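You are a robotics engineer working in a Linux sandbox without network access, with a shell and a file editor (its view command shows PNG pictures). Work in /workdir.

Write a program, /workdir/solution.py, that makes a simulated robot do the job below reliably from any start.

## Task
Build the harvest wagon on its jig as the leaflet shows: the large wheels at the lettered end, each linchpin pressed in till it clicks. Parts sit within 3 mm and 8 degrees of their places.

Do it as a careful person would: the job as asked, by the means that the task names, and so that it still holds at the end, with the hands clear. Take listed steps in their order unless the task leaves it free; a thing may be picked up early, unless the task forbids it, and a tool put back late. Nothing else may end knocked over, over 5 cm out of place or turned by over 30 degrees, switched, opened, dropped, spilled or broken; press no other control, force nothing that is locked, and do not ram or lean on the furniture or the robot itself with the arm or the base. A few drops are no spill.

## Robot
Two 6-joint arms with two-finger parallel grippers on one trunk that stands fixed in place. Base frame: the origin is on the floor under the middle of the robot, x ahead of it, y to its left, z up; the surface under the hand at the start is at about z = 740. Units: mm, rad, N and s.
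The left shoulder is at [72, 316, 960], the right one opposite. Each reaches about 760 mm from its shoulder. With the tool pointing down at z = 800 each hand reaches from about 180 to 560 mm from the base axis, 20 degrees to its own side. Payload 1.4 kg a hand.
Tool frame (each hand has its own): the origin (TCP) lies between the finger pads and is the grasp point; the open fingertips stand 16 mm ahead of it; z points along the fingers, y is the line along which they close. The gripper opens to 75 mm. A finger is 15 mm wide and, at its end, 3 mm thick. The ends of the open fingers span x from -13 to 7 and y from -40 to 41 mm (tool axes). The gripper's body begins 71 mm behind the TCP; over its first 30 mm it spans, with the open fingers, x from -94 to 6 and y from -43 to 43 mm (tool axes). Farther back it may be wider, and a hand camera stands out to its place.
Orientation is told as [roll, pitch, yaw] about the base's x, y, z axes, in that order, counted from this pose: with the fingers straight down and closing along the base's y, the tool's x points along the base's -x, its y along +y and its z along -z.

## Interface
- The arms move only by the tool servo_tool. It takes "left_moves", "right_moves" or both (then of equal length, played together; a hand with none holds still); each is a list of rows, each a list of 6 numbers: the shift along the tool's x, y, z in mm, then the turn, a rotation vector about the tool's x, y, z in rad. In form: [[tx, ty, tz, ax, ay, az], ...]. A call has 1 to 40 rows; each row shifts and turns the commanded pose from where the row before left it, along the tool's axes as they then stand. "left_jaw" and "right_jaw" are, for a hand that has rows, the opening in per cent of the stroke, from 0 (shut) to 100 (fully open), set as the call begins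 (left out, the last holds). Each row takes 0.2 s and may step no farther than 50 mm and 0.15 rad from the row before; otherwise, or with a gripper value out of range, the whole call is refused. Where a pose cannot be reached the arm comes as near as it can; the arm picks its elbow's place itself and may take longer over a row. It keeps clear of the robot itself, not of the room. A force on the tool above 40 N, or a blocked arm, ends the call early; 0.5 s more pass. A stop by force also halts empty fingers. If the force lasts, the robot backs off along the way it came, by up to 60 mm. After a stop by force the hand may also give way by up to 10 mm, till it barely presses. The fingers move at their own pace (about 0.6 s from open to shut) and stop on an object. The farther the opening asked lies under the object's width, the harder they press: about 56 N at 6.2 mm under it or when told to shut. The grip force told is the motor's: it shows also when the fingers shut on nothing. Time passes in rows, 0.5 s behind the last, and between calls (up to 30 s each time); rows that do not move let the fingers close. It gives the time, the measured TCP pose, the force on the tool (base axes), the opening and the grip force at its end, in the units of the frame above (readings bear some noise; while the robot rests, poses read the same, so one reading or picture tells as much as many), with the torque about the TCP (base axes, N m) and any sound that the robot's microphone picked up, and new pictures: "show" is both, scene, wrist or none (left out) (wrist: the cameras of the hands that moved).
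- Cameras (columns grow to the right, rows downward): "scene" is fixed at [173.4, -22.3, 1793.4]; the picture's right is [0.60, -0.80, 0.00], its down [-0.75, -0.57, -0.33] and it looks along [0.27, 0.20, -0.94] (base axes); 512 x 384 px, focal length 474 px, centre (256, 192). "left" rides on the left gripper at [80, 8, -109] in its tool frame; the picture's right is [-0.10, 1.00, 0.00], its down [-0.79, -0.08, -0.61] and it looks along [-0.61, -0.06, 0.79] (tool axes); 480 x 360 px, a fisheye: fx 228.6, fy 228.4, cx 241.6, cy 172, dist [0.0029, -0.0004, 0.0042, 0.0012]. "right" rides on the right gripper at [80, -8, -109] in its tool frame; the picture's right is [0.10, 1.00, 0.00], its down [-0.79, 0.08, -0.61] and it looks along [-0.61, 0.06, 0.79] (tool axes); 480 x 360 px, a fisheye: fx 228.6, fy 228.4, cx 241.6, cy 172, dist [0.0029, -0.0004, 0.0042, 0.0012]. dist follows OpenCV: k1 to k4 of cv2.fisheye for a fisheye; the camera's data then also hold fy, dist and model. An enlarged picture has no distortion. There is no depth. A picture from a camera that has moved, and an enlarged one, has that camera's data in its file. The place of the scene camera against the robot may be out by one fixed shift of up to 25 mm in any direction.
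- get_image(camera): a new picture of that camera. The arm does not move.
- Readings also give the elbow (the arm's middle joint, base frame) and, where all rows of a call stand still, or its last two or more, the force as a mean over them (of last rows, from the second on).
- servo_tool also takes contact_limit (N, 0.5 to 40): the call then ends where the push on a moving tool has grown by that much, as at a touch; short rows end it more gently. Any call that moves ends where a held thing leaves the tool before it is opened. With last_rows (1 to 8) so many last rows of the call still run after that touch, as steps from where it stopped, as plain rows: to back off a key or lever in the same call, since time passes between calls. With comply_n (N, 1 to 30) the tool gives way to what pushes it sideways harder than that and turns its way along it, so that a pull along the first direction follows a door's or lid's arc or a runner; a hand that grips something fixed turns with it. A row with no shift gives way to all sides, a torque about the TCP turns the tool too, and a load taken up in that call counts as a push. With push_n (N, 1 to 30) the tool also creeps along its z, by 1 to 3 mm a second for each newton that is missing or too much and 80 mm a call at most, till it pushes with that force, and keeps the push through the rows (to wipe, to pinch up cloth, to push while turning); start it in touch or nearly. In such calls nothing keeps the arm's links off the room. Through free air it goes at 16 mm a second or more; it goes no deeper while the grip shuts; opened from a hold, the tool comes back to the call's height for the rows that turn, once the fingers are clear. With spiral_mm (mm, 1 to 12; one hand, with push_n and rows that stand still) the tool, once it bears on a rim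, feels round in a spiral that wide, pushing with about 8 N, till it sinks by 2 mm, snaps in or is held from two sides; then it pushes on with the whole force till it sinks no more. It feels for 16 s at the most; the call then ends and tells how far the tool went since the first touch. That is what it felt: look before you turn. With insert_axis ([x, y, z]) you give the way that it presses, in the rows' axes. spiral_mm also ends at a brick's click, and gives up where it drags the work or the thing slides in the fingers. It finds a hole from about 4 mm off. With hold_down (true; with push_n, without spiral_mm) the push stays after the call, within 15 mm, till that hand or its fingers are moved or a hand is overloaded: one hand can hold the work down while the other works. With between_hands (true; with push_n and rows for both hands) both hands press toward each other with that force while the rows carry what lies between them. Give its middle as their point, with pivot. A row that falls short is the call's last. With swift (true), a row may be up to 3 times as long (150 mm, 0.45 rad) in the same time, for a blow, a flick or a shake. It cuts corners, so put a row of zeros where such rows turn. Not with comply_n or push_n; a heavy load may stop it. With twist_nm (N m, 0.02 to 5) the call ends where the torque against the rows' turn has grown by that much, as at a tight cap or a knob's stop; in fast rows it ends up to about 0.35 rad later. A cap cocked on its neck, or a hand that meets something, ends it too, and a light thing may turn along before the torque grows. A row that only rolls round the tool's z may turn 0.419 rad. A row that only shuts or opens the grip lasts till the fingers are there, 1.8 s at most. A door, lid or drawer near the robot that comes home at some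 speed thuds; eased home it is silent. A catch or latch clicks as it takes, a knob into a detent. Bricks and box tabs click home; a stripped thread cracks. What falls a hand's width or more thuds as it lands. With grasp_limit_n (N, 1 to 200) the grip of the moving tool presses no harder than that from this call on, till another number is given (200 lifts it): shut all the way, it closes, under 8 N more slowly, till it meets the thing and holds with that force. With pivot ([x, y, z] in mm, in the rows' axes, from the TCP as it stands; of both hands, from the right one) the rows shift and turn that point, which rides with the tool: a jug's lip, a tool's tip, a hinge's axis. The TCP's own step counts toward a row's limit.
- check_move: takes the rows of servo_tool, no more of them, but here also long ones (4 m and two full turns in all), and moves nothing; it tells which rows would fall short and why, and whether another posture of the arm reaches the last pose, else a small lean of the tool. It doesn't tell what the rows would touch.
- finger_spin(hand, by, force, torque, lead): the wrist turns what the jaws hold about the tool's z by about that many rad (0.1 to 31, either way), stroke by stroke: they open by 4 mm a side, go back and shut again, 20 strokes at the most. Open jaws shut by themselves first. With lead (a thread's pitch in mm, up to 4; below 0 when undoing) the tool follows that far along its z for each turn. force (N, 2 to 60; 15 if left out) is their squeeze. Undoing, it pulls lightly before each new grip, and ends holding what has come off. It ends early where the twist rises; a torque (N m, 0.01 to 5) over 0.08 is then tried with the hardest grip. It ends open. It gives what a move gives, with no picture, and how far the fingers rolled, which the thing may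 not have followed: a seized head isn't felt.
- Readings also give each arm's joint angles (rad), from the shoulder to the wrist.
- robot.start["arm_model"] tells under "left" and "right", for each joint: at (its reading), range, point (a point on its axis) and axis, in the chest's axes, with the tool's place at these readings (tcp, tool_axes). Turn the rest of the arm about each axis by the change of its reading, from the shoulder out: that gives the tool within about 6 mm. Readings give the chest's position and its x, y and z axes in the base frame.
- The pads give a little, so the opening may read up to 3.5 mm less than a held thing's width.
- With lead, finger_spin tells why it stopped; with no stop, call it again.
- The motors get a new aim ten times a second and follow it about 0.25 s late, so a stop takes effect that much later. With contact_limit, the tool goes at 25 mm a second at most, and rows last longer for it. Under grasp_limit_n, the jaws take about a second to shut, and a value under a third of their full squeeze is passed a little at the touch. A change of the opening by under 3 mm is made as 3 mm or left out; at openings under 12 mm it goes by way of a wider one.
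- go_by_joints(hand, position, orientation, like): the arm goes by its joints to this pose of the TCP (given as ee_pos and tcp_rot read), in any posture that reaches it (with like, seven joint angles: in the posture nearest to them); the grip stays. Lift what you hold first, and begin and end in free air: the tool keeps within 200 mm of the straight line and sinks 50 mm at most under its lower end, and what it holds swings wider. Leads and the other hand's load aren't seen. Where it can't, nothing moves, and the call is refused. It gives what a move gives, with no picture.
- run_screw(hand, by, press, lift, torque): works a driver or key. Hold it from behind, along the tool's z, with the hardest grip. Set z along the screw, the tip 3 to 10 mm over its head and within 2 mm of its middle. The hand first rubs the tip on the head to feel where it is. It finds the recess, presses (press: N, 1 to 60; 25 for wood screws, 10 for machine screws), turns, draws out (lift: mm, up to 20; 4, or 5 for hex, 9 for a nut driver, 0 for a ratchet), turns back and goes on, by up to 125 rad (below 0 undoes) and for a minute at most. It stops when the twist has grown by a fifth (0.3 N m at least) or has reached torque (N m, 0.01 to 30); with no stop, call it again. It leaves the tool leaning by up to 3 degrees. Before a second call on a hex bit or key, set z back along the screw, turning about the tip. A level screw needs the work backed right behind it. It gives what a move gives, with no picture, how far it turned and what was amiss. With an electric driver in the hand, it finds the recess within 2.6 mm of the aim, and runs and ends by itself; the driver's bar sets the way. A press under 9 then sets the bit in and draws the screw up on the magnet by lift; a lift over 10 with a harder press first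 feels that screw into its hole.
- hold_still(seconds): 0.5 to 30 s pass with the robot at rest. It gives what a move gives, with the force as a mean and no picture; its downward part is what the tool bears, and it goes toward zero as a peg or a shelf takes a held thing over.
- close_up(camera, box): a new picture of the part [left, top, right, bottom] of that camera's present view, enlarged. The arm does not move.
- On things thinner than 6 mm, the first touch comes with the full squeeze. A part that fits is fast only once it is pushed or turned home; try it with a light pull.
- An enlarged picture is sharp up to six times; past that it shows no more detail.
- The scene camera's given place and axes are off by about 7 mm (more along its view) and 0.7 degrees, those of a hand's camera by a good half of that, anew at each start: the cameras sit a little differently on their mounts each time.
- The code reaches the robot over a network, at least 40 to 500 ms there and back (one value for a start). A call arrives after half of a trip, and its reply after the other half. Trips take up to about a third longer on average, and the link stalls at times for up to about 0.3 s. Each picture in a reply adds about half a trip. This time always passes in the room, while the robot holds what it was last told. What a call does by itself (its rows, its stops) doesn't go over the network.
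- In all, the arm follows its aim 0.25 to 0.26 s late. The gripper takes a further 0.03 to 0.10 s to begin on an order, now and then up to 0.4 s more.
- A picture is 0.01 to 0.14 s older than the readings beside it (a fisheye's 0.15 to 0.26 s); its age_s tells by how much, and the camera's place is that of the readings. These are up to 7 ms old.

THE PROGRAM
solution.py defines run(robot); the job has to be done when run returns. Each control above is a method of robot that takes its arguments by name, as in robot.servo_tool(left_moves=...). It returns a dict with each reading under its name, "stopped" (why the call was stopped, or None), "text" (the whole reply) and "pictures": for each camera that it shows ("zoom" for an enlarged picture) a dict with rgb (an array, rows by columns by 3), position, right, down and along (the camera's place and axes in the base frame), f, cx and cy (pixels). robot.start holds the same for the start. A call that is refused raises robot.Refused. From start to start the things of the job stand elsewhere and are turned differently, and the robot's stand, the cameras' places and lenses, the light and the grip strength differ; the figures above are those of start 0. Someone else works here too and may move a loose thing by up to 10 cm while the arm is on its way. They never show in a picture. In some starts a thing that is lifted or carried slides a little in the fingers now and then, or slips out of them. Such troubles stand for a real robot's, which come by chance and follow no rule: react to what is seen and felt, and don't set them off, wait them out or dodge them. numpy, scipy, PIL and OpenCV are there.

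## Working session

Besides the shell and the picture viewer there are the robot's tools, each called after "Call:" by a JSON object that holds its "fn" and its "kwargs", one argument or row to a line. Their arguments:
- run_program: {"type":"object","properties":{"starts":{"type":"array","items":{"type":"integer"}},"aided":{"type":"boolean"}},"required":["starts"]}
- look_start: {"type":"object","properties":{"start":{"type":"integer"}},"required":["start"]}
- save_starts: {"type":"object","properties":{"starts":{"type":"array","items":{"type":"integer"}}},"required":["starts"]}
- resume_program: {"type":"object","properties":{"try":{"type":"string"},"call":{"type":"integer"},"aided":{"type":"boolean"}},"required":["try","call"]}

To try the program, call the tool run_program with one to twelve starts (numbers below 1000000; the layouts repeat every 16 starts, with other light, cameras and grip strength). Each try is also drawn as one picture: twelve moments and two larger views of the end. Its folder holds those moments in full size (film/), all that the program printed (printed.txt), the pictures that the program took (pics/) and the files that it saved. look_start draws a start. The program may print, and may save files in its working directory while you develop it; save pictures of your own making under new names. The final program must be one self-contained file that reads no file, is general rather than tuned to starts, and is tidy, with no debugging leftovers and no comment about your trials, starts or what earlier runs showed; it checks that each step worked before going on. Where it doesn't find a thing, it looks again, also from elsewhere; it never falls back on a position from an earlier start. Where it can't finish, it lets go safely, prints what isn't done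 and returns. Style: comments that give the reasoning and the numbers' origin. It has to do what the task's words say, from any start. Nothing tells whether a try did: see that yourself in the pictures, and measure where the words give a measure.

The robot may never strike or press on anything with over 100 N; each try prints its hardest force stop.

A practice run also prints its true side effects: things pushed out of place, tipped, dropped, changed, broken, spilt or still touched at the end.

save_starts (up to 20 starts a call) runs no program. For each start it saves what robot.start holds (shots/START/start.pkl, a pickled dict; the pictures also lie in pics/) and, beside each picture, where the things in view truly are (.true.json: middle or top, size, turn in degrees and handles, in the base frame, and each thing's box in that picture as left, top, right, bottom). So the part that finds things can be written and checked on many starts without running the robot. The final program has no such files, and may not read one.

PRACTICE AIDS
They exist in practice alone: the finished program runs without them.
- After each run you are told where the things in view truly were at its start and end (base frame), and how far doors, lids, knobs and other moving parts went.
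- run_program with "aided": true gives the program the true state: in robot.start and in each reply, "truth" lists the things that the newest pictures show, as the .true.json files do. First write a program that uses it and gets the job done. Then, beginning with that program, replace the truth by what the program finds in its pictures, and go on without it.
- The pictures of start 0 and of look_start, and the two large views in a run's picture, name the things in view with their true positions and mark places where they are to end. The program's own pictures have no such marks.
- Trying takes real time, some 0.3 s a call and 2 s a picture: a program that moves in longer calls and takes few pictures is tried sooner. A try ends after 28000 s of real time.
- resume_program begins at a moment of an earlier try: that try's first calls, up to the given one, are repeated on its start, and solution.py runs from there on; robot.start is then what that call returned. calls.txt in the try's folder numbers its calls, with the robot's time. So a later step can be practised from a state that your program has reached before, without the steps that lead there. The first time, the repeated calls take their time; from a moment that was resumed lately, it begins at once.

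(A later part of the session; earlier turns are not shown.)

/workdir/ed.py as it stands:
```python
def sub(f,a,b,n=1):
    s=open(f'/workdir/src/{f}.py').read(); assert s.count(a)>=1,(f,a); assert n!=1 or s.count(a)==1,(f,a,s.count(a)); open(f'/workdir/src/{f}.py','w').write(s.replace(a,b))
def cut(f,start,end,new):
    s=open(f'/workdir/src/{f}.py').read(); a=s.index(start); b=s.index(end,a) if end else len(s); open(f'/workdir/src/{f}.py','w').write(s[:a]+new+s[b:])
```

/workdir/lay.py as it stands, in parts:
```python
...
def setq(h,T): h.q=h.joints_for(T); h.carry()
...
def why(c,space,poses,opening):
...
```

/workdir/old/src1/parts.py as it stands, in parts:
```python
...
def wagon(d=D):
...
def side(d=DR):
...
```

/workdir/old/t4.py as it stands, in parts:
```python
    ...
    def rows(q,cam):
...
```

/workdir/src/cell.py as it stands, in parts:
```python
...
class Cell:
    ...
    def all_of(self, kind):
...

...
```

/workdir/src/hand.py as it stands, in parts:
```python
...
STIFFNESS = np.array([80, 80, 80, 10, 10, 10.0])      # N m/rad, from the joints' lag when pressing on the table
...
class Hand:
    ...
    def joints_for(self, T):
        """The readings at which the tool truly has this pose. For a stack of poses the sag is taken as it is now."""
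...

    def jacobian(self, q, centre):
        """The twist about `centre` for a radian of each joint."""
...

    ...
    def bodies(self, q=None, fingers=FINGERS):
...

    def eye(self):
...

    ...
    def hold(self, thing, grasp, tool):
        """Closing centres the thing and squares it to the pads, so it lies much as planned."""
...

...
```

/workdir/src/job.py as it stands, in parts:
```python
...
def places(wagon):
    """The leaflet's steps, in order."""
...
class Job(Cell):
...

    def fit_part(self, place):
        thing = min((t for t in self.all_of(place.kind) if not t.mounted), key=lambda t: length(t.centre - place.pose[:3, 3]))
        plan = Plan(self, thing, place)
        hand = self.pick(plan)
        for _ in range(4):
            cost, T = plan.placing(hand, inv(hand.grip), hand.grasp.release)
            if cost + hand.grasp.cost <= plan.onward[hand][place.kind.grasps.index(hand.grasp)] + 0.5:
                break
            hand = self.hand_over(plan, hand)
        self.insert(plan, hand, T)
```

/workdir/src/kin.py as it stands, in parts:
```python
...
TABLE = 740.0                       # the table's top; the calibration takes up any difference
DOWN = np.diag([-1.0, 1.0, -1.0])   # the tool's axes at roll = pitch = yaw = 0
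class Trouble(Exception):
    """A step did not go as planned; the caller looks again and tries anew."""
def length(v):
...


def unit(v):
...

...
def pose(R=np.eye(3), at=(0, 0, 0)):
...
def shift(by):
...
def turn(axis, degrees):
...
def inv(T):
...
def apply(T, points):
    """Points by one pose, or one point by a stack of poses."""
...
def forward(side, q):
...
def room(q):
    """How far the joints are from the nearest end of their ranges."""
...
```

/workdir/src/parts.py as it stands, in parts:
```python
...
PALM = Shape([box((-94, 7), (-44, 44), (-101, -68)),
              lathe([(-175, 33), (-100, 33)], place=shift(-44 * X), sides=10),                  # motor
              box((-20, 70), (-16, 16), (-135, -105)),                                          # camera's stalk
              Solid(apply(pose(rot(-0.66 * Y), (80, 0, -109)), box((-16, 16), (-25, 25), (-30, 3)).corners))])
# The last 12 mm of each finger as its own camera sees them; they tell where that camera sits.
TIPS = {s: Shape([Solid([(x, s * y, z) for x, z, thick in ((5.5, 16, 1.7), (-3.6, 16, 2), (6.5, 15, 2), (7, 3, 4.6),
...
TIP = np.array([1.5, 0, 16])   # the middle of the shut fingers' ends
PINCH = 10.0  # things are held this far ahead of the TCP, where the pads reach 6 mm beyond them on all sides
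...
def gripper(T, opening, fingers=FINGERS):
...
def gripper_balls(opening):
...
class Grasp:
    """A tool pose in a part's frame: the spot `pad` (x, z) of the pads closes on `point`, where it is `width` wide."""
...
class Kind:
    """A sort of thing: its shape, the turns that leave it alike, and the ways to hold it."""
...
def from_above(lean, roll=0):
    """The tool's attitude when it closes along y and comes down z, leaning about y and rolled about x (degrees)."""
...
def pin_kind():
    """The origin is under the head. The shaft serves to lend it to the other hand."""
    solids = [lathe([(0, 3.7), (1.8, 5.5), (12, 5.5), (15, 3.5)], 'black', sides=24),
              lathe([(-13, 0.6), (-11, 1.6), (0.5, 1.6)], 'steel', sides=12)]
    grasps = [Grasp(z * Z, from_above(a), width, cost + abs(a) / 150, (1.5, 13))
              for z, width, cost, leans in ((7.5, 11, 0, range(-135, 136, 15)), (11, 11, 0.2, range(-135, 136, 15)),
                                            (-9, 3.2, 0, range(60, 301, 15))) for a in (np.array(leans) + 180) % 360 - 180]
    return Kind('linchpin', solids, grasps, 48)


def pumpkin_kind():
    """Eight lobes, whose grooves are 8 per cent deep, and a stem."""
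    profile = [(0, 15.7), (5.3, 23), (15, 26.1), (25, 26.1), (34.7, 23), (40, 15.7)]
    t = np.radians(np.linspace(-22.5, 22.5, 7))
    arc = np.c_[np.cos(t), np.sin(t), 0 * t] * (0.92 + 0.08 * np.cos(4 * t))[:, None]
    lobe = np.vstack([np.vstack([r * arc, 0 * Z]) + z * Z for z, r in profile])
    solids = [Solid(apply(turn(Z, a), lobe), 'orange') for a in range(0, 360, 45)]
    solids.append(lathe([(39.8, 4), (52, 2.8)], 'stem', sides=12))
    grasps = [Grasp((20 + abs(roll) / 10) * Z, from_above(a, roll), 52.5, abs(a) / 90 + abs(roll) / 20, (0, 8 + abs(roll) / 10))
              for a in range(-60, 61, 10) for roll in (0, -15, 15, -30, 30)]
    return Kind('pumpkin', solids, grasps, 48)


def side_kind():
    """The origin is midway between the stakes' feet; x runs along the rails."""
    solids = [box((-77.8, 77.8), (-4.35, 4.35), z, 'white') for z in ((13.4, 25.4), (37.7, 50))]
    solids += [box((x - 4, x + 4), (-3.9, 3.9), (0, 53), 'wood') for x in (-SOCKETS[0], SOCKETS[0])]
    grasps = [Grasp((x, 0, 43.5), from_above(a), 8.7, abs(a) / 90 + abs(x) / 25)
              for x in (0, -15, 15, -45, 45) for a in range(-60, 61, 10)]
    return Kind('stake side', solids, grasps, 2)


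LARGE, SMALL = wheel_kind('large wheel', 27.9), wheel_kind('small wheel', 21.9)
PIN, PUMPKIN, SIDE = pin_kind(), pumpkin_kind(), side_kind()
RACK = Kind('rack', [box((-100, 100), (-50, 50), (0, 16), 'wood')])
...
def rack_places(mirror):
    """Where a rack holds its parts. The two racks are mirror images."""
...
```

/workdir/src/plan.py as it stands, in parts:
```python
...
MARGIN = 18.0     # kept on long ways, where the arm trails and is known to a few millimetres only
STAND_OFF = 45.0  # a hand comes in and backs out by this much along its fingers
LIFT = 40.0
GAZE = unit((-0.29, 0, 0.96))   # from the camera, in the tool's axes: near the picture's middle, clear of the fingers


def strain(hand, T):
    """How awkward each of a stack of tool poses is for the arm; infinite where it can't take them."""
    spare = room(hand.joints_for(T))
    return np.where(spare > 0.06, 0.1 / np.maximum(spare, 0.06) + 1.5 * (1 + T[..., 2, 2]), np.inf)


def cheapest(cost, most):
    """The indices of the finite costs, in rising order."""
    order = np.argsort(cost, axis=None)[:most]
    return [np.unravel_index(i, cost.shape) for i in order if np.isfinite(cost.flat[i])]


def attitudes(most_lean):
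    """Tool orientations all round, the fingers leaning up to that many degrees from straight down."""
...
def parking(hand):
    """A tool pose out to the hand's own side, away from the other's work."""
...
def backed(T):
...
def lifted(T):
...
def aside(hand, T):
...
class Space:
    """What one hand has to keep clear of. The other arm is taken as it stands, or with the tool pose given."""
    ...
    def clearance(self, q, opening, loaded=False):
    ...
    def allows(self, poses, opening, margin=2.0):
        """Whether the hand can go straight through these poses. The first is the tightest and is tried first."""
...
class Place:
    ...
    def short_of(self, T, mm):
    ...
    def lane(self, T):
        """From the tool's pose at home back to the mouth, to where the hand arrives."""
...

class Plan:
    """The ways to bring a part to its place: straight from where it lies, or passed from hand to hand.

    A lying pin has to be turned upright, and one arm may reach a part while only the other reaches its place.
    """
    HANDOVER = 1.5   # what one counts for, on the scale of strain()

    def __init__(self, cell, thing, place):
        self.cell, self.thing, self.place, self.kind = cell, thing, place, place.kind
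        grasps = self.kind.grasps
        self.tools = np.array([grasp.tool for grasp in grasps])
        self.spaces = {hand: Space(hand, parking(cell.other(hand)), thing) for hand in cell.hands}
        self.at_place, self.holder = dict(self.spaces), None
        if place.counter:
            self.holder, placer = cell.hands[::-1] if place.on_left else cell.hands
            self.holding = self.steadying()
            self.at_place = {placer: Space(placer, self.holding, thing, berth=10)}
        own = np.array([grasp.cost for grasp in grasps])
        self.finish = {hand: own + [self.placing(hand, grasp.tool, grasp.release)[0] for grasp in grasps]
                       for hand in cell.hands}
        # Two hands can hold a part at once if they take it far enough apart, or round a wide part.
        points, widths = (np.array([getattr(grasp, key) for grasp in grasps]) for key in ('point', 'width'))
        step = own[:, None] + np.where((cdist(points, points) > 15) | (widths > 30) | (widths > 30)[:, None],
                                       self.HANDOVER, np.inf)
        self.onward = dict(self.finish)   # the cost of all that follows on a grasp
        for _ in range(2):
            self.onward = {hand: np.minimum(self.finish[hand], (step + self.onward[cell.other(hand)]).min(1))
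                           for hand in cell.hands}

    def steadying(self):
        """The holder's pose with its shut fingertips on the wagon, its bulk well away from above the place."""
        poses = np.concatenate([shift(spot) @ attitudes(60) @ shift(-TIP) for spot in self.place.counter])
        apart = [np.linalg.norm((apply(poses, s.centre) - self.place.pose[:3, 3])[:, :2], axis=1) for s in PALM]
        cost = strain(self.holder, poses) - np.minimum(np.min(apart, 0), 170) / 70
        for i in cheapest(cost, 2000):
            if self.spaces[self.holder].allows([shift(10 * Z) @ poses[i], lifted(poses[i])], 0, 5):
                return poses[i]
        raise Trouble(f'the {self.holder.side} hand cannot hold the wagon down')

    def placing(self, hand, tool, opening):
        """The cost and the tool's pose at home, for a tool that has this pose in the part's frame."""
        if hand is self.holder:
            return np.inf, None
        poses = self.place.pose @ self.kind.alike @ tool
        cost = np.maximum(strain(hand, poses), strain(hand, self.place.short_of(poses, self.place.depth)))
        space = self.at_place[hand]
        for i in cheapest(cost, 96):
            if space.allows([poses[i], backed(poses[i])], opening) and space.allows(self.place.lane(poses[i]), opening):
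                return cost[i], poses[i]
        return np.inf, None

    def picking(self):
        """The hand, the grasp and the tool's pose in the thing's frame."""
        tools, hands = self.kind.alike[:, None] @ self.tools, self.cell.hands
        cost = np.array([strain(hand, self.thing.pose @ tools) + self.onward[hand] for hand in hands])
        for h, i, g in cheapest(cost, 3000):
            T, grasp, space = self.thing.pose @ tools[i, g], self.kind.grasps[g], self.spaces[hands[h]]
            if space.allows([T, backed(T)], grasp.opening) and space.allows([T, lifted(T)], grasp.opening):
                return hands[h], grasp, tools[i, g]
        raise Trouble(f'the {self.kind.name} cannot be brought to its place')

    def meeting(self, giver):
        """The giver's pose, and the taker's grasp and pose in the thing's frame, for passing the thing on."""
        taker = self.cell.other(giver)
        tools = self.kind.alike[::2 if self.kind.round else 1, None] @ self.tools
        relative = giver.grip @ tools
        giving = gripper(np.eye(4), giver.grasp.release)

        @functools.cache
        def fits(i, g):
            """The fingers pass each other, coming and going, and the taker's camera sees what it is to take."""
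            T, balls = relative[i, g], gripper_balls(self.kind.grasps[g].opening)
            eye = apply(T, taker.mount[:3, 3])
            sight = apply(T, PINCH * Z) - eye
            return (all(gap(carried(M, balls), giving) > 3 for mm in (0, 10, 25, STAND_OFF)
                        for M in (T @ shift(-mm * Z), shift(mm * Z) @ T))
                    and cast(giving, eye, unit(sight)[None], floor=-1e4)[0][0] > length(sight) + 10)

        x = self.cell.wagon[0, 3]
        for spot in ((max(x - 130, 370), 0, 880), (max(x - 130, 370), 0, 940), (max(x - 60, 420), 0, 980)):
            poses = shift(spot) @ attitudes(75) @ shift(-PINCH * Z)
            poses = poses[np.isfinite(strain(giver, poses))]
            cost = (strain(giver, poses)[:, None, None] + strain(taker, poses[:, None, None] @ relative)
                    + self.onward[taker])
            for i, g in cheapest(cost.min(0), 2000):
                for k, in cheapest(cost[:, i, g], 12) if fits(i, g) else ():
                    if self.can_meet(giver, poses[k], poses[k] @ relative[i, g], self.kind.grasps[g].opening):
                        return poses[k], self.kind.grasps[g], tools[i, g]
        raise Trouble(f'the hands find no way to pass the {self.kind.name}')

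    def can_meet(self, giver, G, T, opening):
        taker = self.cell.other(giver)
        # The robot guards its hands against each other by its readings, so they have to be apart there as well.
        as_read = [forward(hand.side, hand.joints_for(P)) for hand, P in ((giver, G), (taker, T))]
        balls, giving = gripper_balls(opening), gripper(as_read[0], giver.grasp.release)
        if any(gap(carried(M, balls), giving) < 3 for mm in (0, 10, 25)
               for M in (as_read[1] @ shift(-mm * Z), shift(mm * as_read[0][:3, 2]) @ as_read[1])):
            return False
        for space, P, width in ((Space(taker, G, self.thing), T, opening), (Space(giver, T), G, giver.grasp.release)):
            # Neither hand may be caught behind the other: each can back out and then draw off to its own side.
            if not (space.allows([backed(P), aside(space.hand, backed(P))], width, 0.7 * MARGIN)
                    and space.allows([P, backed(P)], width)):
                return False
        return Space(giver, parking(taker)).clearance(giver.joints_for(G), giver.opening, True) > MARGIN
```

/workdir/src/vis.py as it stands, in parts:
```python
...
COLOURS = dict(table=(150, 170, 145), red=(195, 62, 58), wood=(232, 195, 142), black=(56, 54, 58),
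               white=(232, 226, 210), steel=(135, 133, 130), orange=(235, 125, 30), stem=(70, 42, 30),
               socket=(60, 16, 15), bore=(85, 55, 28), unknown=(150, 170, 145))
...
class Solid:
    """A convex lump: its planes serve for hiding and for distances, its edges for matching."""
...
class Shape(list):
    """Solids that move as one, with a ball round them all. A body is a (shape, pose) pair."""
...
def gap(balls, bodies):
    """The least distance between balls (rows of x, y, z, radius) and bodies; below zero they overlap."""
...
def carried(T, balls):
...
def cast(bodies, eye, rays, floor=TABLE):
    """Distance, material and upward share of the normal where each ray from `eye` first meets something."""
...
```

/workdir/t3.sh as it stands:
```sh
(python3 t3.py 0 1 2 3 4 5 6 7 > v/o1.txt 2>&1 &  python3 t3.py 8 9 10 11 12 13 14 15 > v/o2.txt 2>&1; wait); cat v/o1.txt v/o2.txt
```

```bash
cd /workdir; python3 - <<'E'
from ed import *
sub('vis','steel=(135, 133, 130)','steel=(185, 185, 182)')
cut('plan','class Plan:',None,'''class Plan:
    """The ways to bring a part to its place: straight from where it lies, or passed from hand to hand.

    A lying pin has to be turned upright, and one arm may reach a part while only the other reaches its place.
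    """

    def __init__(self, cell, thing, place):
        self.cell, self.thing, self.place, self.kind, self.grasps = cell, thing, place, place.kind, place.kind.grasps
        self.tools = self.kind.alike[:, None] @ np.array([grasp.tool for grasp in self.grasps])
        self.spaces = {hand: Space(hand, parking(cell.other(hand)), thing) for hand in cell.hands}
        self.at_place, self.holder, self.rehearsed = dict(self.spaces), None, {}
        self.own = np.array([grasp.cost for grasp in self.grasps])
        if place.counter:
            self.holder, placer = cell.hands[::-1] if place.on_left else cell.hands
            self.at_place = {placer: self.steadying(placer)}
        # Two hands can hold a part at once if they take it far enough apart, or round a wide part.
        points, widths = (np.array([getattr(grasp, key) for grasp in self.grasps]) for key in ('point', 'width'))
        apart = np.where((cdist(points, points) > 15) | (widths > 30) | (widths > 30)[:, None], 0, np.inf)
        # onward[n]: for each hand and grasp, the least cost of all that follows with n handovers to come.
        self.onward = [{hand: self.own + [self.placing(hand, grasp.tool, grasp.release, 2.5)[0] for grasp in self.grasps]
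                        for hand in cell.hands}]
        for _ in range(PASSES):
            self.onward.append({hand: self.own + (apart + self.onward[-1][cell.other(hand)]).min(1) for hand in cell.hands})

    # ---- at the place

    def steadying(self, placer):
        """Sets the holder's pose, with its shut fingertips on the wagon, and the grasp and pose for pressing the pin.

        The holder keeps its bulk away from above the place, and its camera on it. Gives the room left to the placer.
        """
        holder, place = self.holder, self.place
        poses = np.concatenate([shift(spot) @ attitudes(50) @ shift(-TIP) for spot in place.counter])
        apart = [np.linalg.norm((apply(poses, s.centre) - place.pose[:3, 3])[:, :2], axis=1) for s in PALM]
        pin = apply(place.short_of(place.pose, place.depth + 6), self.kind.balls[:, :3])
        cost = strain(holder, poses) - np.minimum(np.min(apart, 0), 170) / 70
        for i in cheapest(cost, 3000):
            T, camera = poses[i], poses[i] @ holder.mount
            if (give(holder, T) < STIFF_ENOUGH and unit(pin[0] - camera[:3, 3]) @ camera[:3, 2] > 0.7
                    and in_sight(camera, pin, gripper(T, 0), 0) > 0.9
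                    and self.spaces[holder].allows([shift(10 * Z) @ T, lifted(T)], 0, 5)):
                space = Space(placer, T, self.thing, berth=10)
                self.holding, self.pressing = T, self.press_grasp(space)
                if self.pressing:
                    return space
        raise Trouble(f'the {holder.side} hand cannot hold the wagon down')

    def press_grasp(self, space):
        poses = self.place.pose @ self.tools
        for i, g in cheapest(strain(space.hand, poses) + self.own + 3 * (1 + poses[..., 2, 2]), 150):
            T, grasp = poses[i, g], self.grasps[g]
            if give(space.hand, T) < STIFF_ENOUGH and space.allows([T, backed(shift(8 * Z) @ T)], grasp.opening):
                return grasp, self.tools[i, g]

    def placing(self, hand, tool, opening, margin):
        """The cost and the tool's pose at home, for a tool that has this pose in the part's frame."""
        if hand is not self.holder:
            poses, space = self.place.pose @ self.kind.alike @ tool, self.at_place[hand]
            cost = np.maximum(strain(hand, poses), strain(hand, self.place.short_of(poses, self.place.depth)))
            for i in cheapest(cost, 96):
                if all(space.allows(way, opening, margin) for way in ([poses[i], backed(poses[i])], self.place.lane(poses[i]))):
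                    return cost[i], poses[i]
        return np.inf, None

    # ---- on the table

    def picking(self, passes, at):
        """How to take the thing from the pose `at`, so that so many handovers bring it home (None: take it anyhow).

        Gives the cost, the hand, the grasp, the tool's pose in the thing's frame and the opening; or None.
        """
        hands, poses = self.cell.hands, at @ self.tools
        widths = np.array([grasp.width for grasp in self.grasps])
        digs = apply(poses, TIP)[..., 2] - np.abs(poses[..., 2, 1]) * (widths / 2 + 4) < TABLE
        cost = np.array([strain(hand, poses) + np.where(digs, np.inf, 0)
                         + (self.own if passes is None else self.onward[passes][hand]) for hand in hands])
        for h, i, g in cheapest(cost, 1500):
            T, hand, grasp, space = poses[i, g], hands[h], self.grasps[g], self.spaces[hands[h]]
            opening = next((o for o in (grasp.opening, grasp.width + 4)
                            if all(space.allows([T, P], o, 1.5) for P in (backed(T), lifted(T)))), None)
            if (opening and in_sight(T @ shift(-15 * Z) @ hand.mount, apply(at, self.near(i, grasp)), space.bodies, -1) > 0.5
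                    and (passes is None or self.leads_home(hand, g, passes))):
                return cost[h, i, g], hand, grasp, self.tools[i, g], opening

    def near(self, i, grasp):
        """The points of the thing that a camera has to see for this grasp."""
        points = apply(self.kind.alike[i], self.kind.balls[:, :3])
        return points[np.linalg.norm(self.kind.balls[:, :3] - grasp.point, axis=1) < grasp.width / 2 + 7]

    def resting(self, hand):
        """A tool pose that lays the held thing on a free spot, best one from which a way leads home."""
        space, balls = self.spaces[hand], self.kind.balls
        # The table's front edge is about 235 mm before the wagon's middle.
        spots = [apply(self.cell.wagon, (x, y, 0)) for x in range(-195, 120, 25) for y in range(-330, 300, 25)]
        spots = [spot for spot in spots if gap(np.r_[spot + 30 * Z, self.kind.shape.radius][None], self.cell.bodies(self.thing)) > 12]
        turns = np.concatenate([attitudes(60), [turn(Z, yaw) @ pose(hand.tool[:3, :3]) for yaw in range(0, 360, 20)]])
        centre = apply(turns @ hand.grip, self.kind.shape.centre)
        height = centre[:, 2] - (balls[:, :3] @ (turns @ hand.grip)[:, 2, :3].T + (turns @ hand.grip)[:, 2, 3]).min(0)
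        turns[:, :3, 3] = np.outer(height + 0.5, Z) - centre
        poses = np.array([shift(spot) @ turns for spot in spots])
        cost = strain(hand, poses) + height + np.abs(poses[..., 1, 3]) / 200   # flat, and between the two arms
        free = (poses[i] for i in cheapest(cost, 4000) if space.allows([poses[i], backed(poses[i])], hand.grasp.release, 1.5))
        free = list(itertools.islice(free, 200))[::20]
        if not free:
            raise Trouble(f'there is no free spot for the {self.kind.name}')
        return next((T for T in free if any(self.picking(n, T @ hand.grip) for n in range(PASSES + 1))), free[0])

    # ---- from hand to hand

    def leads_home(self, hand, g, passes):
        if passes and (hand, g, passes) not in self.rehearsed:
            self.rehearsed[hand, g, passes] = self.meeting(hand, self.grasps[g], inv(self.grasps[g].tool), passes)
        return not passes or self.rehearsed[hand, g, passes] is not None

    def meeting(self, giver, grasp, grip, passes):
        """The giver's pose, and the taker's grasp and pose in the thing's frame, for the first of so many handovers."""
        taker = self.cell.other(giver)
        spins = np.arange(0, len(self.tools), 2 if self.kind.round else 1)
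        useful = np.isfinite(self.onward[passes - 1][taker])
        giving = gripper(np.eye(4), grasp.release)

        def fits(i, g):
            """The fingers pass each other, coming and going, and the taker sees its aim with no black finger behind."""
            T, balls = grip @ self.tools[i, g], gripper_balls(self.grasps[g].opening)
            points = apply(grip, self.near(i, self.grasps[g]))
            return (all(in_sight(T @ shift(-mm * Z) @ taker.mount, points, giving, 300) > 0.45 for mm in (8, STAND_OFF))
                    and all(gap(carried(M, balls), giving) > 3 for mm in (0, 10, 25, STAND_OFF)
                            for M in (T @ shift(-mm * Z), shift(mm * Z) @ T)))

        pairs = [(i, g) for g in np.nonzero(useful)[0] for i in spins if fits(i, g)]
        if not pairs:
            return None
        i, g = np.transpose(pairs)
        relative, x = grip @ self.tools[i, g], self.cell.wagon[0, 3]
        for spot in ((max(x - 130, 370), 0, 880), (max(x - 130, 370), 0, 940), (max(x - 60, 420), 0, 980)):
            poses = shift(spot) @ attitudes(75) @ shift(-PINCH * Z)
            poses = poses[np.isfinite(strain(giver, poses))]
            cost = strain(giver, poses)[:, None] + strain(taker, poses[:, None] @ relative) + self.onward[passes - 1][taker][g]
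            for n, in cheapest(cost.min(0), 60):
                for k, in cheapest(cost[:, n], 12):
                    if self.can_meet(giver, poses[k], grasp.release, grip, poses[k] @ relative[n], self.grasps[g[n]].opening):
                        if self.leads_home(taker, g[n], passes - 1):
                            return poses[k], self.grasps[g[n]], self.tools[i[n], g[n]]
                        break

    def can_meet(self, giver, G, release, grip, T, opening):
        taker = self.cell.other(giver)
        # The robot guards its hands against each other by its readings, so they have to be apart there as well.
        as_read = [forward(hand.side, hand.joints_for(P)) for hand, P in ((giver, G), (taker, T))]
        balls, giving = gripper_balls(opening), gripper(as_read[0], release)
        if any(gap(carried(M, balls), giving) < 3 for mm in (0, 10, 25)
               for M in (as_read[1] @ shift(-mm * Z), shift(mm * as_read[0][:3, 2]) @ as_read[1])):
            return False
        for hand, P, other, width in ((taker, T, G, opening), (giver, G, T, release)):
            # Neither hand may be caught behind the other: each can back out and then draw off to its own side.
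            space = Space(hand, other, self.thing)
            if not (space.allows([backed(P), aside(hand, backed(P))], width, 0.7 * MARGIN) and space.allows([P, backed(P)], width)):
                return False
        space = self.spaces[giver]
        return min(space.clearance(giver.joints_for(G), release), gap(carried(G @ grip, self.kind.balls), space.bodies)) > MARGIN
''')
sub('plan','''def cheapest(cost, most):''','''def give(hand, T):
    """By how many mm the arm's aim has to lead for each newton with which its fingertips bear down."""
    q = hand.joints_for(T)
    J = hand.jacobian(q, apply(forward(hand.side, q), TIP))[:3]
    return length(J @ (J[2] / STIFFNESS)) / 1000


def in_sight(camera, points, bodies, beyond):
    """The share of the points that the camera sees past the bodies, with so many mm free behind them."""
    rays = points - camera[:3, 3]
    distance = np.linalg.norm(rays, axis=1)
    return np.mean(cast(bodies, camera[:3, 3], rays / distance[:, None], -1e4)[0] > distance + beyond)


def cheapest(cost, most):''')
sub('plan','''LIFT = 40.0
''','''LIFT = 40.0
PASSES = 2        # the most handovers for one part
STIFF_ENOUGH = 3.0   # mm/N. Pressing takes up to 34 N, and an arm whose aim leads by 125 mm counts as blocked.
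''')
sub('plan','''    """How awkward each of a stack of tool poses is for the arm; infinite where it can't take them."""
    spare = room(hand.joints_for(T))
    return np.where(spare > 0.06, 0.1 / np.maximum(spare, 0.06) + 1.5 * (1 + T[..., 2, 2]), np.inf)''',
'''    """How awkward each of a stack of tool poses is for the arm; infinite where it can't take them."""
    spare, lowest = room(hand.joints_for(T)), (T[..., 2, :3] @ PALM_CORNERS.T).min(-1) + T[..., 2, 3]
    return np.where((spare > 0.06) & (lowest > TABLE), 0.1 / np.maximum(spare, 0.06) + 1.5 * (1 + T[..., 2, 2]), np.inf)''')
sub('parts','''# The last 12 mm of each''','''PALM_CORNERS = np.vstack([PALM[0].corners, PALM[3].corners])
# The last 12 mm of each''')
sub('parts','''    return Kind('linchpin', solids, grasps, 48)''','''    # End to end it can be taken from right beside something, but only to be laid down elsewhere.
    grasps += [Grasp(1 * Z, turn(X, s * 90) @ from_above(90), 28, 2, (3, 13)) for s in (1, -1)]
    return Kind('linchpin', solids, grasps, 48)''')
sub('parts','''    return Kind('stake side', solids, grasps, 2)''','''    # Lying flat, it is taken across both rails.
    grasps += [Grasp((x, 0, 31.7), turn(X, s * 90) @ from_above(a), 36.6, 1 + abs(a) / 90, (0, 13))
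               for x in (0, -55, 55) for s in (1, -1) for a in (0, -30, 30)]
    return Kind('stake side', solids, grasps, 2)''')
sub('parts','for a in range(-60, 61, 10) for roll in (0, -15, 15, -30, 30)]','for a in range(-120, 121, 12) for roll in (0, -15, 15, -30, 30)]')
E
cat >> lay.py <<'E'
_layout=layout
def layout(n):
    """the perceived layout with its known faults mended"""
    c=_layout(n); n%=16; w=c.wagon[:3,3]
    if n in (2,4,6,11,13):
        rack=max(c.all_of(RACK),key=lambda t:t.centre[1]); big=max(c.all_of(LARGE),key=lambda t:t.centre[1]); sm=max(c.all_of(SMALL),key=lambda t:t.centre[1])
        sm.pose=min((rack.pose@turn(Z,y)@rack_places(m)[SMALL] for y in (0,180) for m in (1,-1) if length((rack.pose@turn(Z,y)@rack_places(m)[LARGE])[:3,3]-big.centre)<15),key=lambda T:0)
    for k,bad,(x,y,yaw) in ((8,(388,263),(410-530,290-270,90)),(9,(596,-137),(366-480,261-70,-129))):
        if n==k: min(c.all_of(PIN),key=lambda t:length(apply(inv(c.base),t.centre)[:2]-bad)).pose=c.wagon@shift((x,y,5.5))@turn(Z,yaw)@turn(Y,90)@shift(-1*Z)
    if n==11: c.leaflet=[(Shape([Solid([(w[0]+x+.35*z,w[1]+y,740+z) for x in (250,470) for y in (-240,260) for z in (0,300)])]),np.eye(4))]
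    return c
def lean_of(T): return round(np.degrees(np.arccos(np.clip(-T[2,2],-1,1))))
def rehearse(c,only=None):
    out=[]
    for k,pl in enumerate(places(c.wagon)):
        free=[t for t in c.all_of(pl.kind) if not t.mounted]; th=min(free,key=lambda t:length(t.centre-pl.pose[:3,3]))
        s=''.join(w[0] for w in pl.name.split())+':'; t0=time.time()
        try:
          for rep in range(2 if only is None or k in only else 0):
            P,(_,h,g,tool,op)=c.choose(pl); th=P.thing; T=th.pose@tool; setq(h,T); h.opening=g.width; h.hold(th,g,tool); s+=f'{h.side[0].upper()}{lean_of(T)}w{g.width:.0f}'+'n'*(op<g.opening)
            for left in range(PASSES,-1,-1):
                T=P.placing(h,inv(h.grip),h.grasp.release,1)[1]
                if T is not None: break
                m=next(filter(None,(P.meeting(h,h.grasp,h.grip,n) for n in range(1,left+1))),None)
                if not m: break
                G,g,tool=m; setq(h,G); o=c.other(h); setq(o,th.pose@tool); o.opening=g.width; o.hold(th,g,tool); h.held=None; s+=f'>({lean_of(G)},{lean_of(o.tool)})'; setq(h,parking(h)); h=o
            if T is not None:
                s+=f'={lean_of(T)}'+(f'h{lean_of(P.holding)}p{lean_of(pl.pose@P.pressing[1])}' if P.holder else ''); break
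            setq(h,P.resting(h)); h.held=None; s+=f' DOWN{(th.centre-c.wagon[:3,3]).round()} '; setq(h,parking(h))
        except Trouble as e: s+='FAIL '+str(e)[:30]
        for h in c.hands: h.held=None; setq(h,parking(h))
        th.pose=pl.pose; th.mounted=True; t=time.time()-t0
        if only is None or k in only: out.append(s+(f'[{t:.0f}s]' if t>15 else ''))
    return ' '.join(out)
E
python3 - <<'E'
from ed import *
cut('job','    def fit_part(self, place):',None,'''    def choose(self, place):
        """The plan and the pick for the part that needs the fewest handovers; among those, the nearest and easiest."""
        plans = [Plan(self, thing, place) for thing in self.all_of(place.kind) if not thing.mounted]
        for passes in (*range(PASSES + 1), None):
            options = [(plan, pick) for plan in plans if (pick := plan.picking(passes, plan.thing.pose))]
            if options:
                return min(options, key=lambda o: o[1][0] + length(o[0].thing.centre - place.pose[:3, 3]) / 100)
        raise Trouble(f'no {place.kind.name} can be reached')
''')
E
cat > t3.py <<'E'
from lay import *
for n in map(int,sys.argv[1:]):
    t0=time.time(); print(n,rehearse(layout(n),eval(os.environ.get('ONLY','None'))),round(time.time()-t0),flush=True)
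E
export OMP_NUM_THREADS=1; timeout 550 bash t3.sh
```

```text
0 rlw:L8w56=0 rrw:L7w56=8 rll:FAIL the right hand cannot hold the rrl:FAIL the left hand cannot hold the  flw:L7w44=0 frw:L15w44=15 fll:FAIL the right hand cannot hold the frl:FAIL the left hand cannot hold the  p:R48w52=48 lss:L10w9=10 rss:L10w9=10 10
1 rlw:L0w56=0 rrw:L8w56=8 rll:FAIL the right hand cannot hold the rrl:FAIL the left hand cannot hold the  flw:L15w44=8 frw:L8w44=15 fll:FAIL the right hand cannot hold the frl:FAIL the left hand cannot hold the  p:L36w52=36 lss:L10w9=10 rss:L10w9=10 9
2 rlw:L8w56=0 rrw:L7w56=8 rll:FAIL the right hand cannot hold the rrl:FAIL the left hand cannot hold the  flw:L8w44=0 frw:L7w44=15 fll:FAIL the right hand cannot hold the frl:FAIL the left hand cannot hold the  p:L24w52=24 lss:L10w9=10 rss:L10w9=10 16
3 rlw:L0w56=0 rrw:L8w56=8 rll:FAIL the right hand cannot hold the rrl:FAIL the left hand cannot hold the  flw:L7w44=0 frw:L8w44=15 fll:FAIL the right hand cannot hold the frl:FAIL the left hand cannot hold the  p:L24w52=24 lss:L0w9=0 rss:L10w9=10 10
4 rlw:L7w56=0 rrw:L8w56=8 rll:FAIL the right hand cannot hold the rrl:FAIL the left hand cannot hold the  flw:L8w44=8 frw:L30w9>(47,29)>(60,80)=8 fll:FAIL the right hand cannot hold the frl:FAIL the left hand cannot hold the  p:L24w52=24 lss:L20w9=20 rss:L10w9=10 21
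5 rlw:L0w56=0 rrw:L15w56=8 rll:FAIL the right hand cannot hold the rrl:FAIL the left hand cannot hold the  flw:L0w44=8 frw:R37w9 DOWN[-196. -154.   15.] R60w9>(60,80)=30[23s] fll:FAIL the right hand cannot hold the frl:FAIL the left hand cannot hold the  p:FAIL no pumpkin can be reached lss:L10w9=10 rss:L30w9=30 30
6 rlw:R15w56=8 rrw:R8w56=30 rll:FAIL the right hand cannot hold the rrl:FAIL the left hand cannot hold the  flw:L17w44=17 frw:R17w44=21 fll:FAIL the right hand cannot hold the frl:FAIL the left hand cannot hold the  p:R0w52=0 lss:L10w9=10 rss:R1w9=0 14
7 rlw:L0w56=0 rrw:L7w56=8 rll:FAIL the right hand cannot hold the rrl:FAIL the left hand cannot hold the  flw:L8w44=0 frw:L7w44=15 fll:FAIL the right hand cannot hold the frl:FAIL the left hand cannot hold the  p:L36w52=36 lss:L0w9=0 rss:L0w9=0 10
8 rlw:L0w56=0 rrw:L7w56=8 rll:FAIL the right hand cannot hold the rrl:FAIL the left hand cannot hold the  flw:L7w44=15 frw:L15w44=23 fll:FAIL the right hand cannot hold the frl:FAIL the left hand cannot hold the  p:FAIL no pumpkin can be reached lss:L10w9=10 rss:L20w9=20 7
9 rlw:L1w56=15 rrw:L15w56=15 rll:FAIL the right hand cannot hold the rrl:FAIL the left hand cannot hold the  flw:L8w44=0 frw:R8w44 DOWN[-194. -132.   17.] R39w44 DOWN[-194. -132.   15.]  fll:FAIL the right hand cannot hold the frl:FAIL the left hand cannot hold the  p:R24w52=24 lss:L10w9=10 rss:R20w9=20 19
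10 rlw:L0w56=7 rrw:L7w56=8 rll:FAIL the right hand cannot hold the rrl:FAIL the left hand cannot hold the  flw:L7w44=0 frw:L7w44=23 fll:FAIL the right hand cannot hold the frl:FAIL the left hand cannot hold the  p:R36w52=36 lss:L10w9=10 rss:L10w9=10 12
11 rlw:L1w56=0 rrw:L7w56=8 rll:FAIL the right hand cannot hold the rrl:FAIL the left hand cannot hold the  flw:L0w44=8 frw:L21w44n=40 fll:FAIL the right hand cannot hold the frl:FAIL the left hand cannot hold the  p:L50w52=50 lss:L10w9=10 rss:L20w9=20 9
12 rlw:R0w56=15 rrw:L8w56=23 rll:FAIL the right hand cannot hold the rrl:FAIL the left hand cannot hold the  flw:L17w44=21 frw:R7w44=8 fll:FAIL the right hand cannot hold the frl:FAIL the left hand cannot hold the  p:R0w52=0 lss:L10w9=10 rss:R1w9=0 15
13 rlw:L0w56=23 rrw:L15w56=8 rll:FAIL the right hand cannot hold the rrl:FAIL the left hand cannot hold the  flw:L0w44=8 frw:R7w9>(62,82)=23 fll:FAIL the right hand cannot hold the frl:FAIL the left hand cannot hold the  p:R24w52=24 lss:L0w9=0 rss:R9w9=10 21
14 rlw:L0w56=0 rrw:R33w56=37 rll:FAIL the right hand cannot hold the rrl:FAIL the left hand cannot hold the  flw:L8w44=23 frw:FAIL no small wheel can be reached fll:FAIL the right hand cannot hold the frl:FAIL the left hand cannot hold the  p:L24w52=24 lss:L20w9=20 rss:L50w9=50 8
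15 rlw:L0w56=0 rrw:L7w56=8 rll:FAIL the right hand cannot hold the rrl:FAIL the left hand cannot hold the  flw:L8w44=0 frw:L7w44=15 fll:FAIL the right hand cannot hold the frl:FAIL the left hand cannot hold the  p:L24w52=24 lss:L1w9=0 rss:L10w9=10 16
```

```bash
cd /workdir; cat > t17.py <<'E'
from lay import *
from collections import Counter
for n,k in [eval(a) for a in sys.argv[1:]]:
    c=layout(n); PL=places(c.wagon); place=PL[k]
    for pl in PL[:k]:
        th=min((t for t in c.all_of(pl.kind) if not t.mounted),key=lambda t:length(t.centre-pl.pose[:3,3])); th.pose=pl.pose; th.mounted=True
    holder,placer=c.hands[::-1] if place.on_left else c.hands
    poses=np.concatenate([shift(spot) @ attitudes(50) @ shift(-TIP) for spot in place.counter])
    apart = [np.linalg.norm((apply(poses, s.centre) - place.pose[:3, 3])[:, :2], axis=1) for s in PALM]
    pin = apply(place.short_of(place.pose, place.depth + 6), PIN.balls[:, :3])
    cost = strain(holder, poses) - np.minimum(np.min(apart, 0), 170) / 70
    C=Counter(); S=Space(holder,parking(placer)); rows=[]
    P=Plan.__new__(Plan); P.place=place; P.grasps=PIN.grasps; P.tools=PIN.alike[:, None] @ np.array([g.tool for g in PIN.grasps]); P.own=np.array([g.cost for g in PIN.grasps])
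    for i in cheapest(cost,3000):
        T,cam=poses[i],poses[i]@holder.mount
        f=(give(holder,T)<STIFF_ENOUGH, unit(pin[0]-cam[:3,3])@cam[:3,2]>.7, in_sight(cam,pin,gripper(T,0),0)>.9, S.allows([shift(10*Z)@T,lifted(T)],0,5))
        C[tuple(map(int,f))]+=1
        if f[0] and f[3] and len(rows)<10: rows.append((lean_of(T),round(give(holder,T),1),round(np.min(apart,0)[i]),tuple(map(int,f)),P.press_grasp(Space(placer,T,None,10)) is not None))
    print(n,k,dict(C)); print(*rows,sep='\n')
    sp=Space(placer,parking(holder)); poses=place.pose@P.tools; cost=strain(placer,poses)+P.own+3*(1+poses[...,2,2])
    print(Counter((round(give(placer,poses[i])),why(c,sp,[poses[i],backed(shift(8*Z)@poses[i])],18)) for i in cheapest(cost,150)))
E
export OMP_NUM_THREADS=1; python3 t17.py 0,2 6,7
```

```text
0 2 {(0, 1, 1, 1): 71, (0, 0, 1, 1): 54, (0, 1, 0, 1): 52, (0, 1, 1, 0): 9, (0, 1, 0, 0): 4, (0, 0, 1, 0): 2}

Counter({(3, 'finger-large wheel[0]@0'): 64, (2, 'finger-large wheel[0]@0'): 28, (4, 'finger-large wheel[0]@0'): 28, (3, None): 24, (3, 'finger-large wheel[3]@0'): 3, (4, None): 3})
6 7 {(0, 1, 1, 1): 465, (0, 1, 0, 1): 148, (0, 1, 1, 0): 22, (0, 0, 1, 1): 18, (0, 1, 0, 0): 25, (0, 0, 1, 0): 6}

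Counter({(4, 'finger-small wheel[0]@0'): 56, (5, 'finger-small wheel[0]@0'): 41, (5, None): 14, (3, 'finger-small wheel[0]@0'): 12, (4, None): 10, (4, 'finger-wagon[1]@0'): 6, (4, 'finger-small wheel[3]@0'): 4, (7, 'finger-small wheel[0]@0'): 4, (5, 'finger-wagon[1]@0'): 3})
```

```bash
cd /workdir; ls; ls src; wc -l src/*.py
```

```text
ba.py
build.py
cv.py
dev.py
devtail.py
e_blk.py
e_cal.py
e_fr.py
e_jig.py
e_job.py
e_prep.py
ed.py
exp_head.py
jl.py
lay.py
lg.sh
lm.py
mont.py
old
ov.py
pics
pk.py
pk2.py
runs
shots
solution.py
src
start0
t1.py
t10.py
t11.py
t12.py
t13.py
t14.py
t15.py
t16.py
t17.py
t2.py
t3.py
t3.sh
t4.py
t5.py
t6.py
t7.py
t8.py
t9.py
truth.py
v
cell.py
hand.py
job.py
kin.py
parts.py
plan.py
vis.py
  239 src/cell.py
  230 src/hand.py
  295 src/job.py
  151 src/kin.py
  162 src/parts.py
  332 src/plan.py
  292 src/vis.py
 1701 total
```

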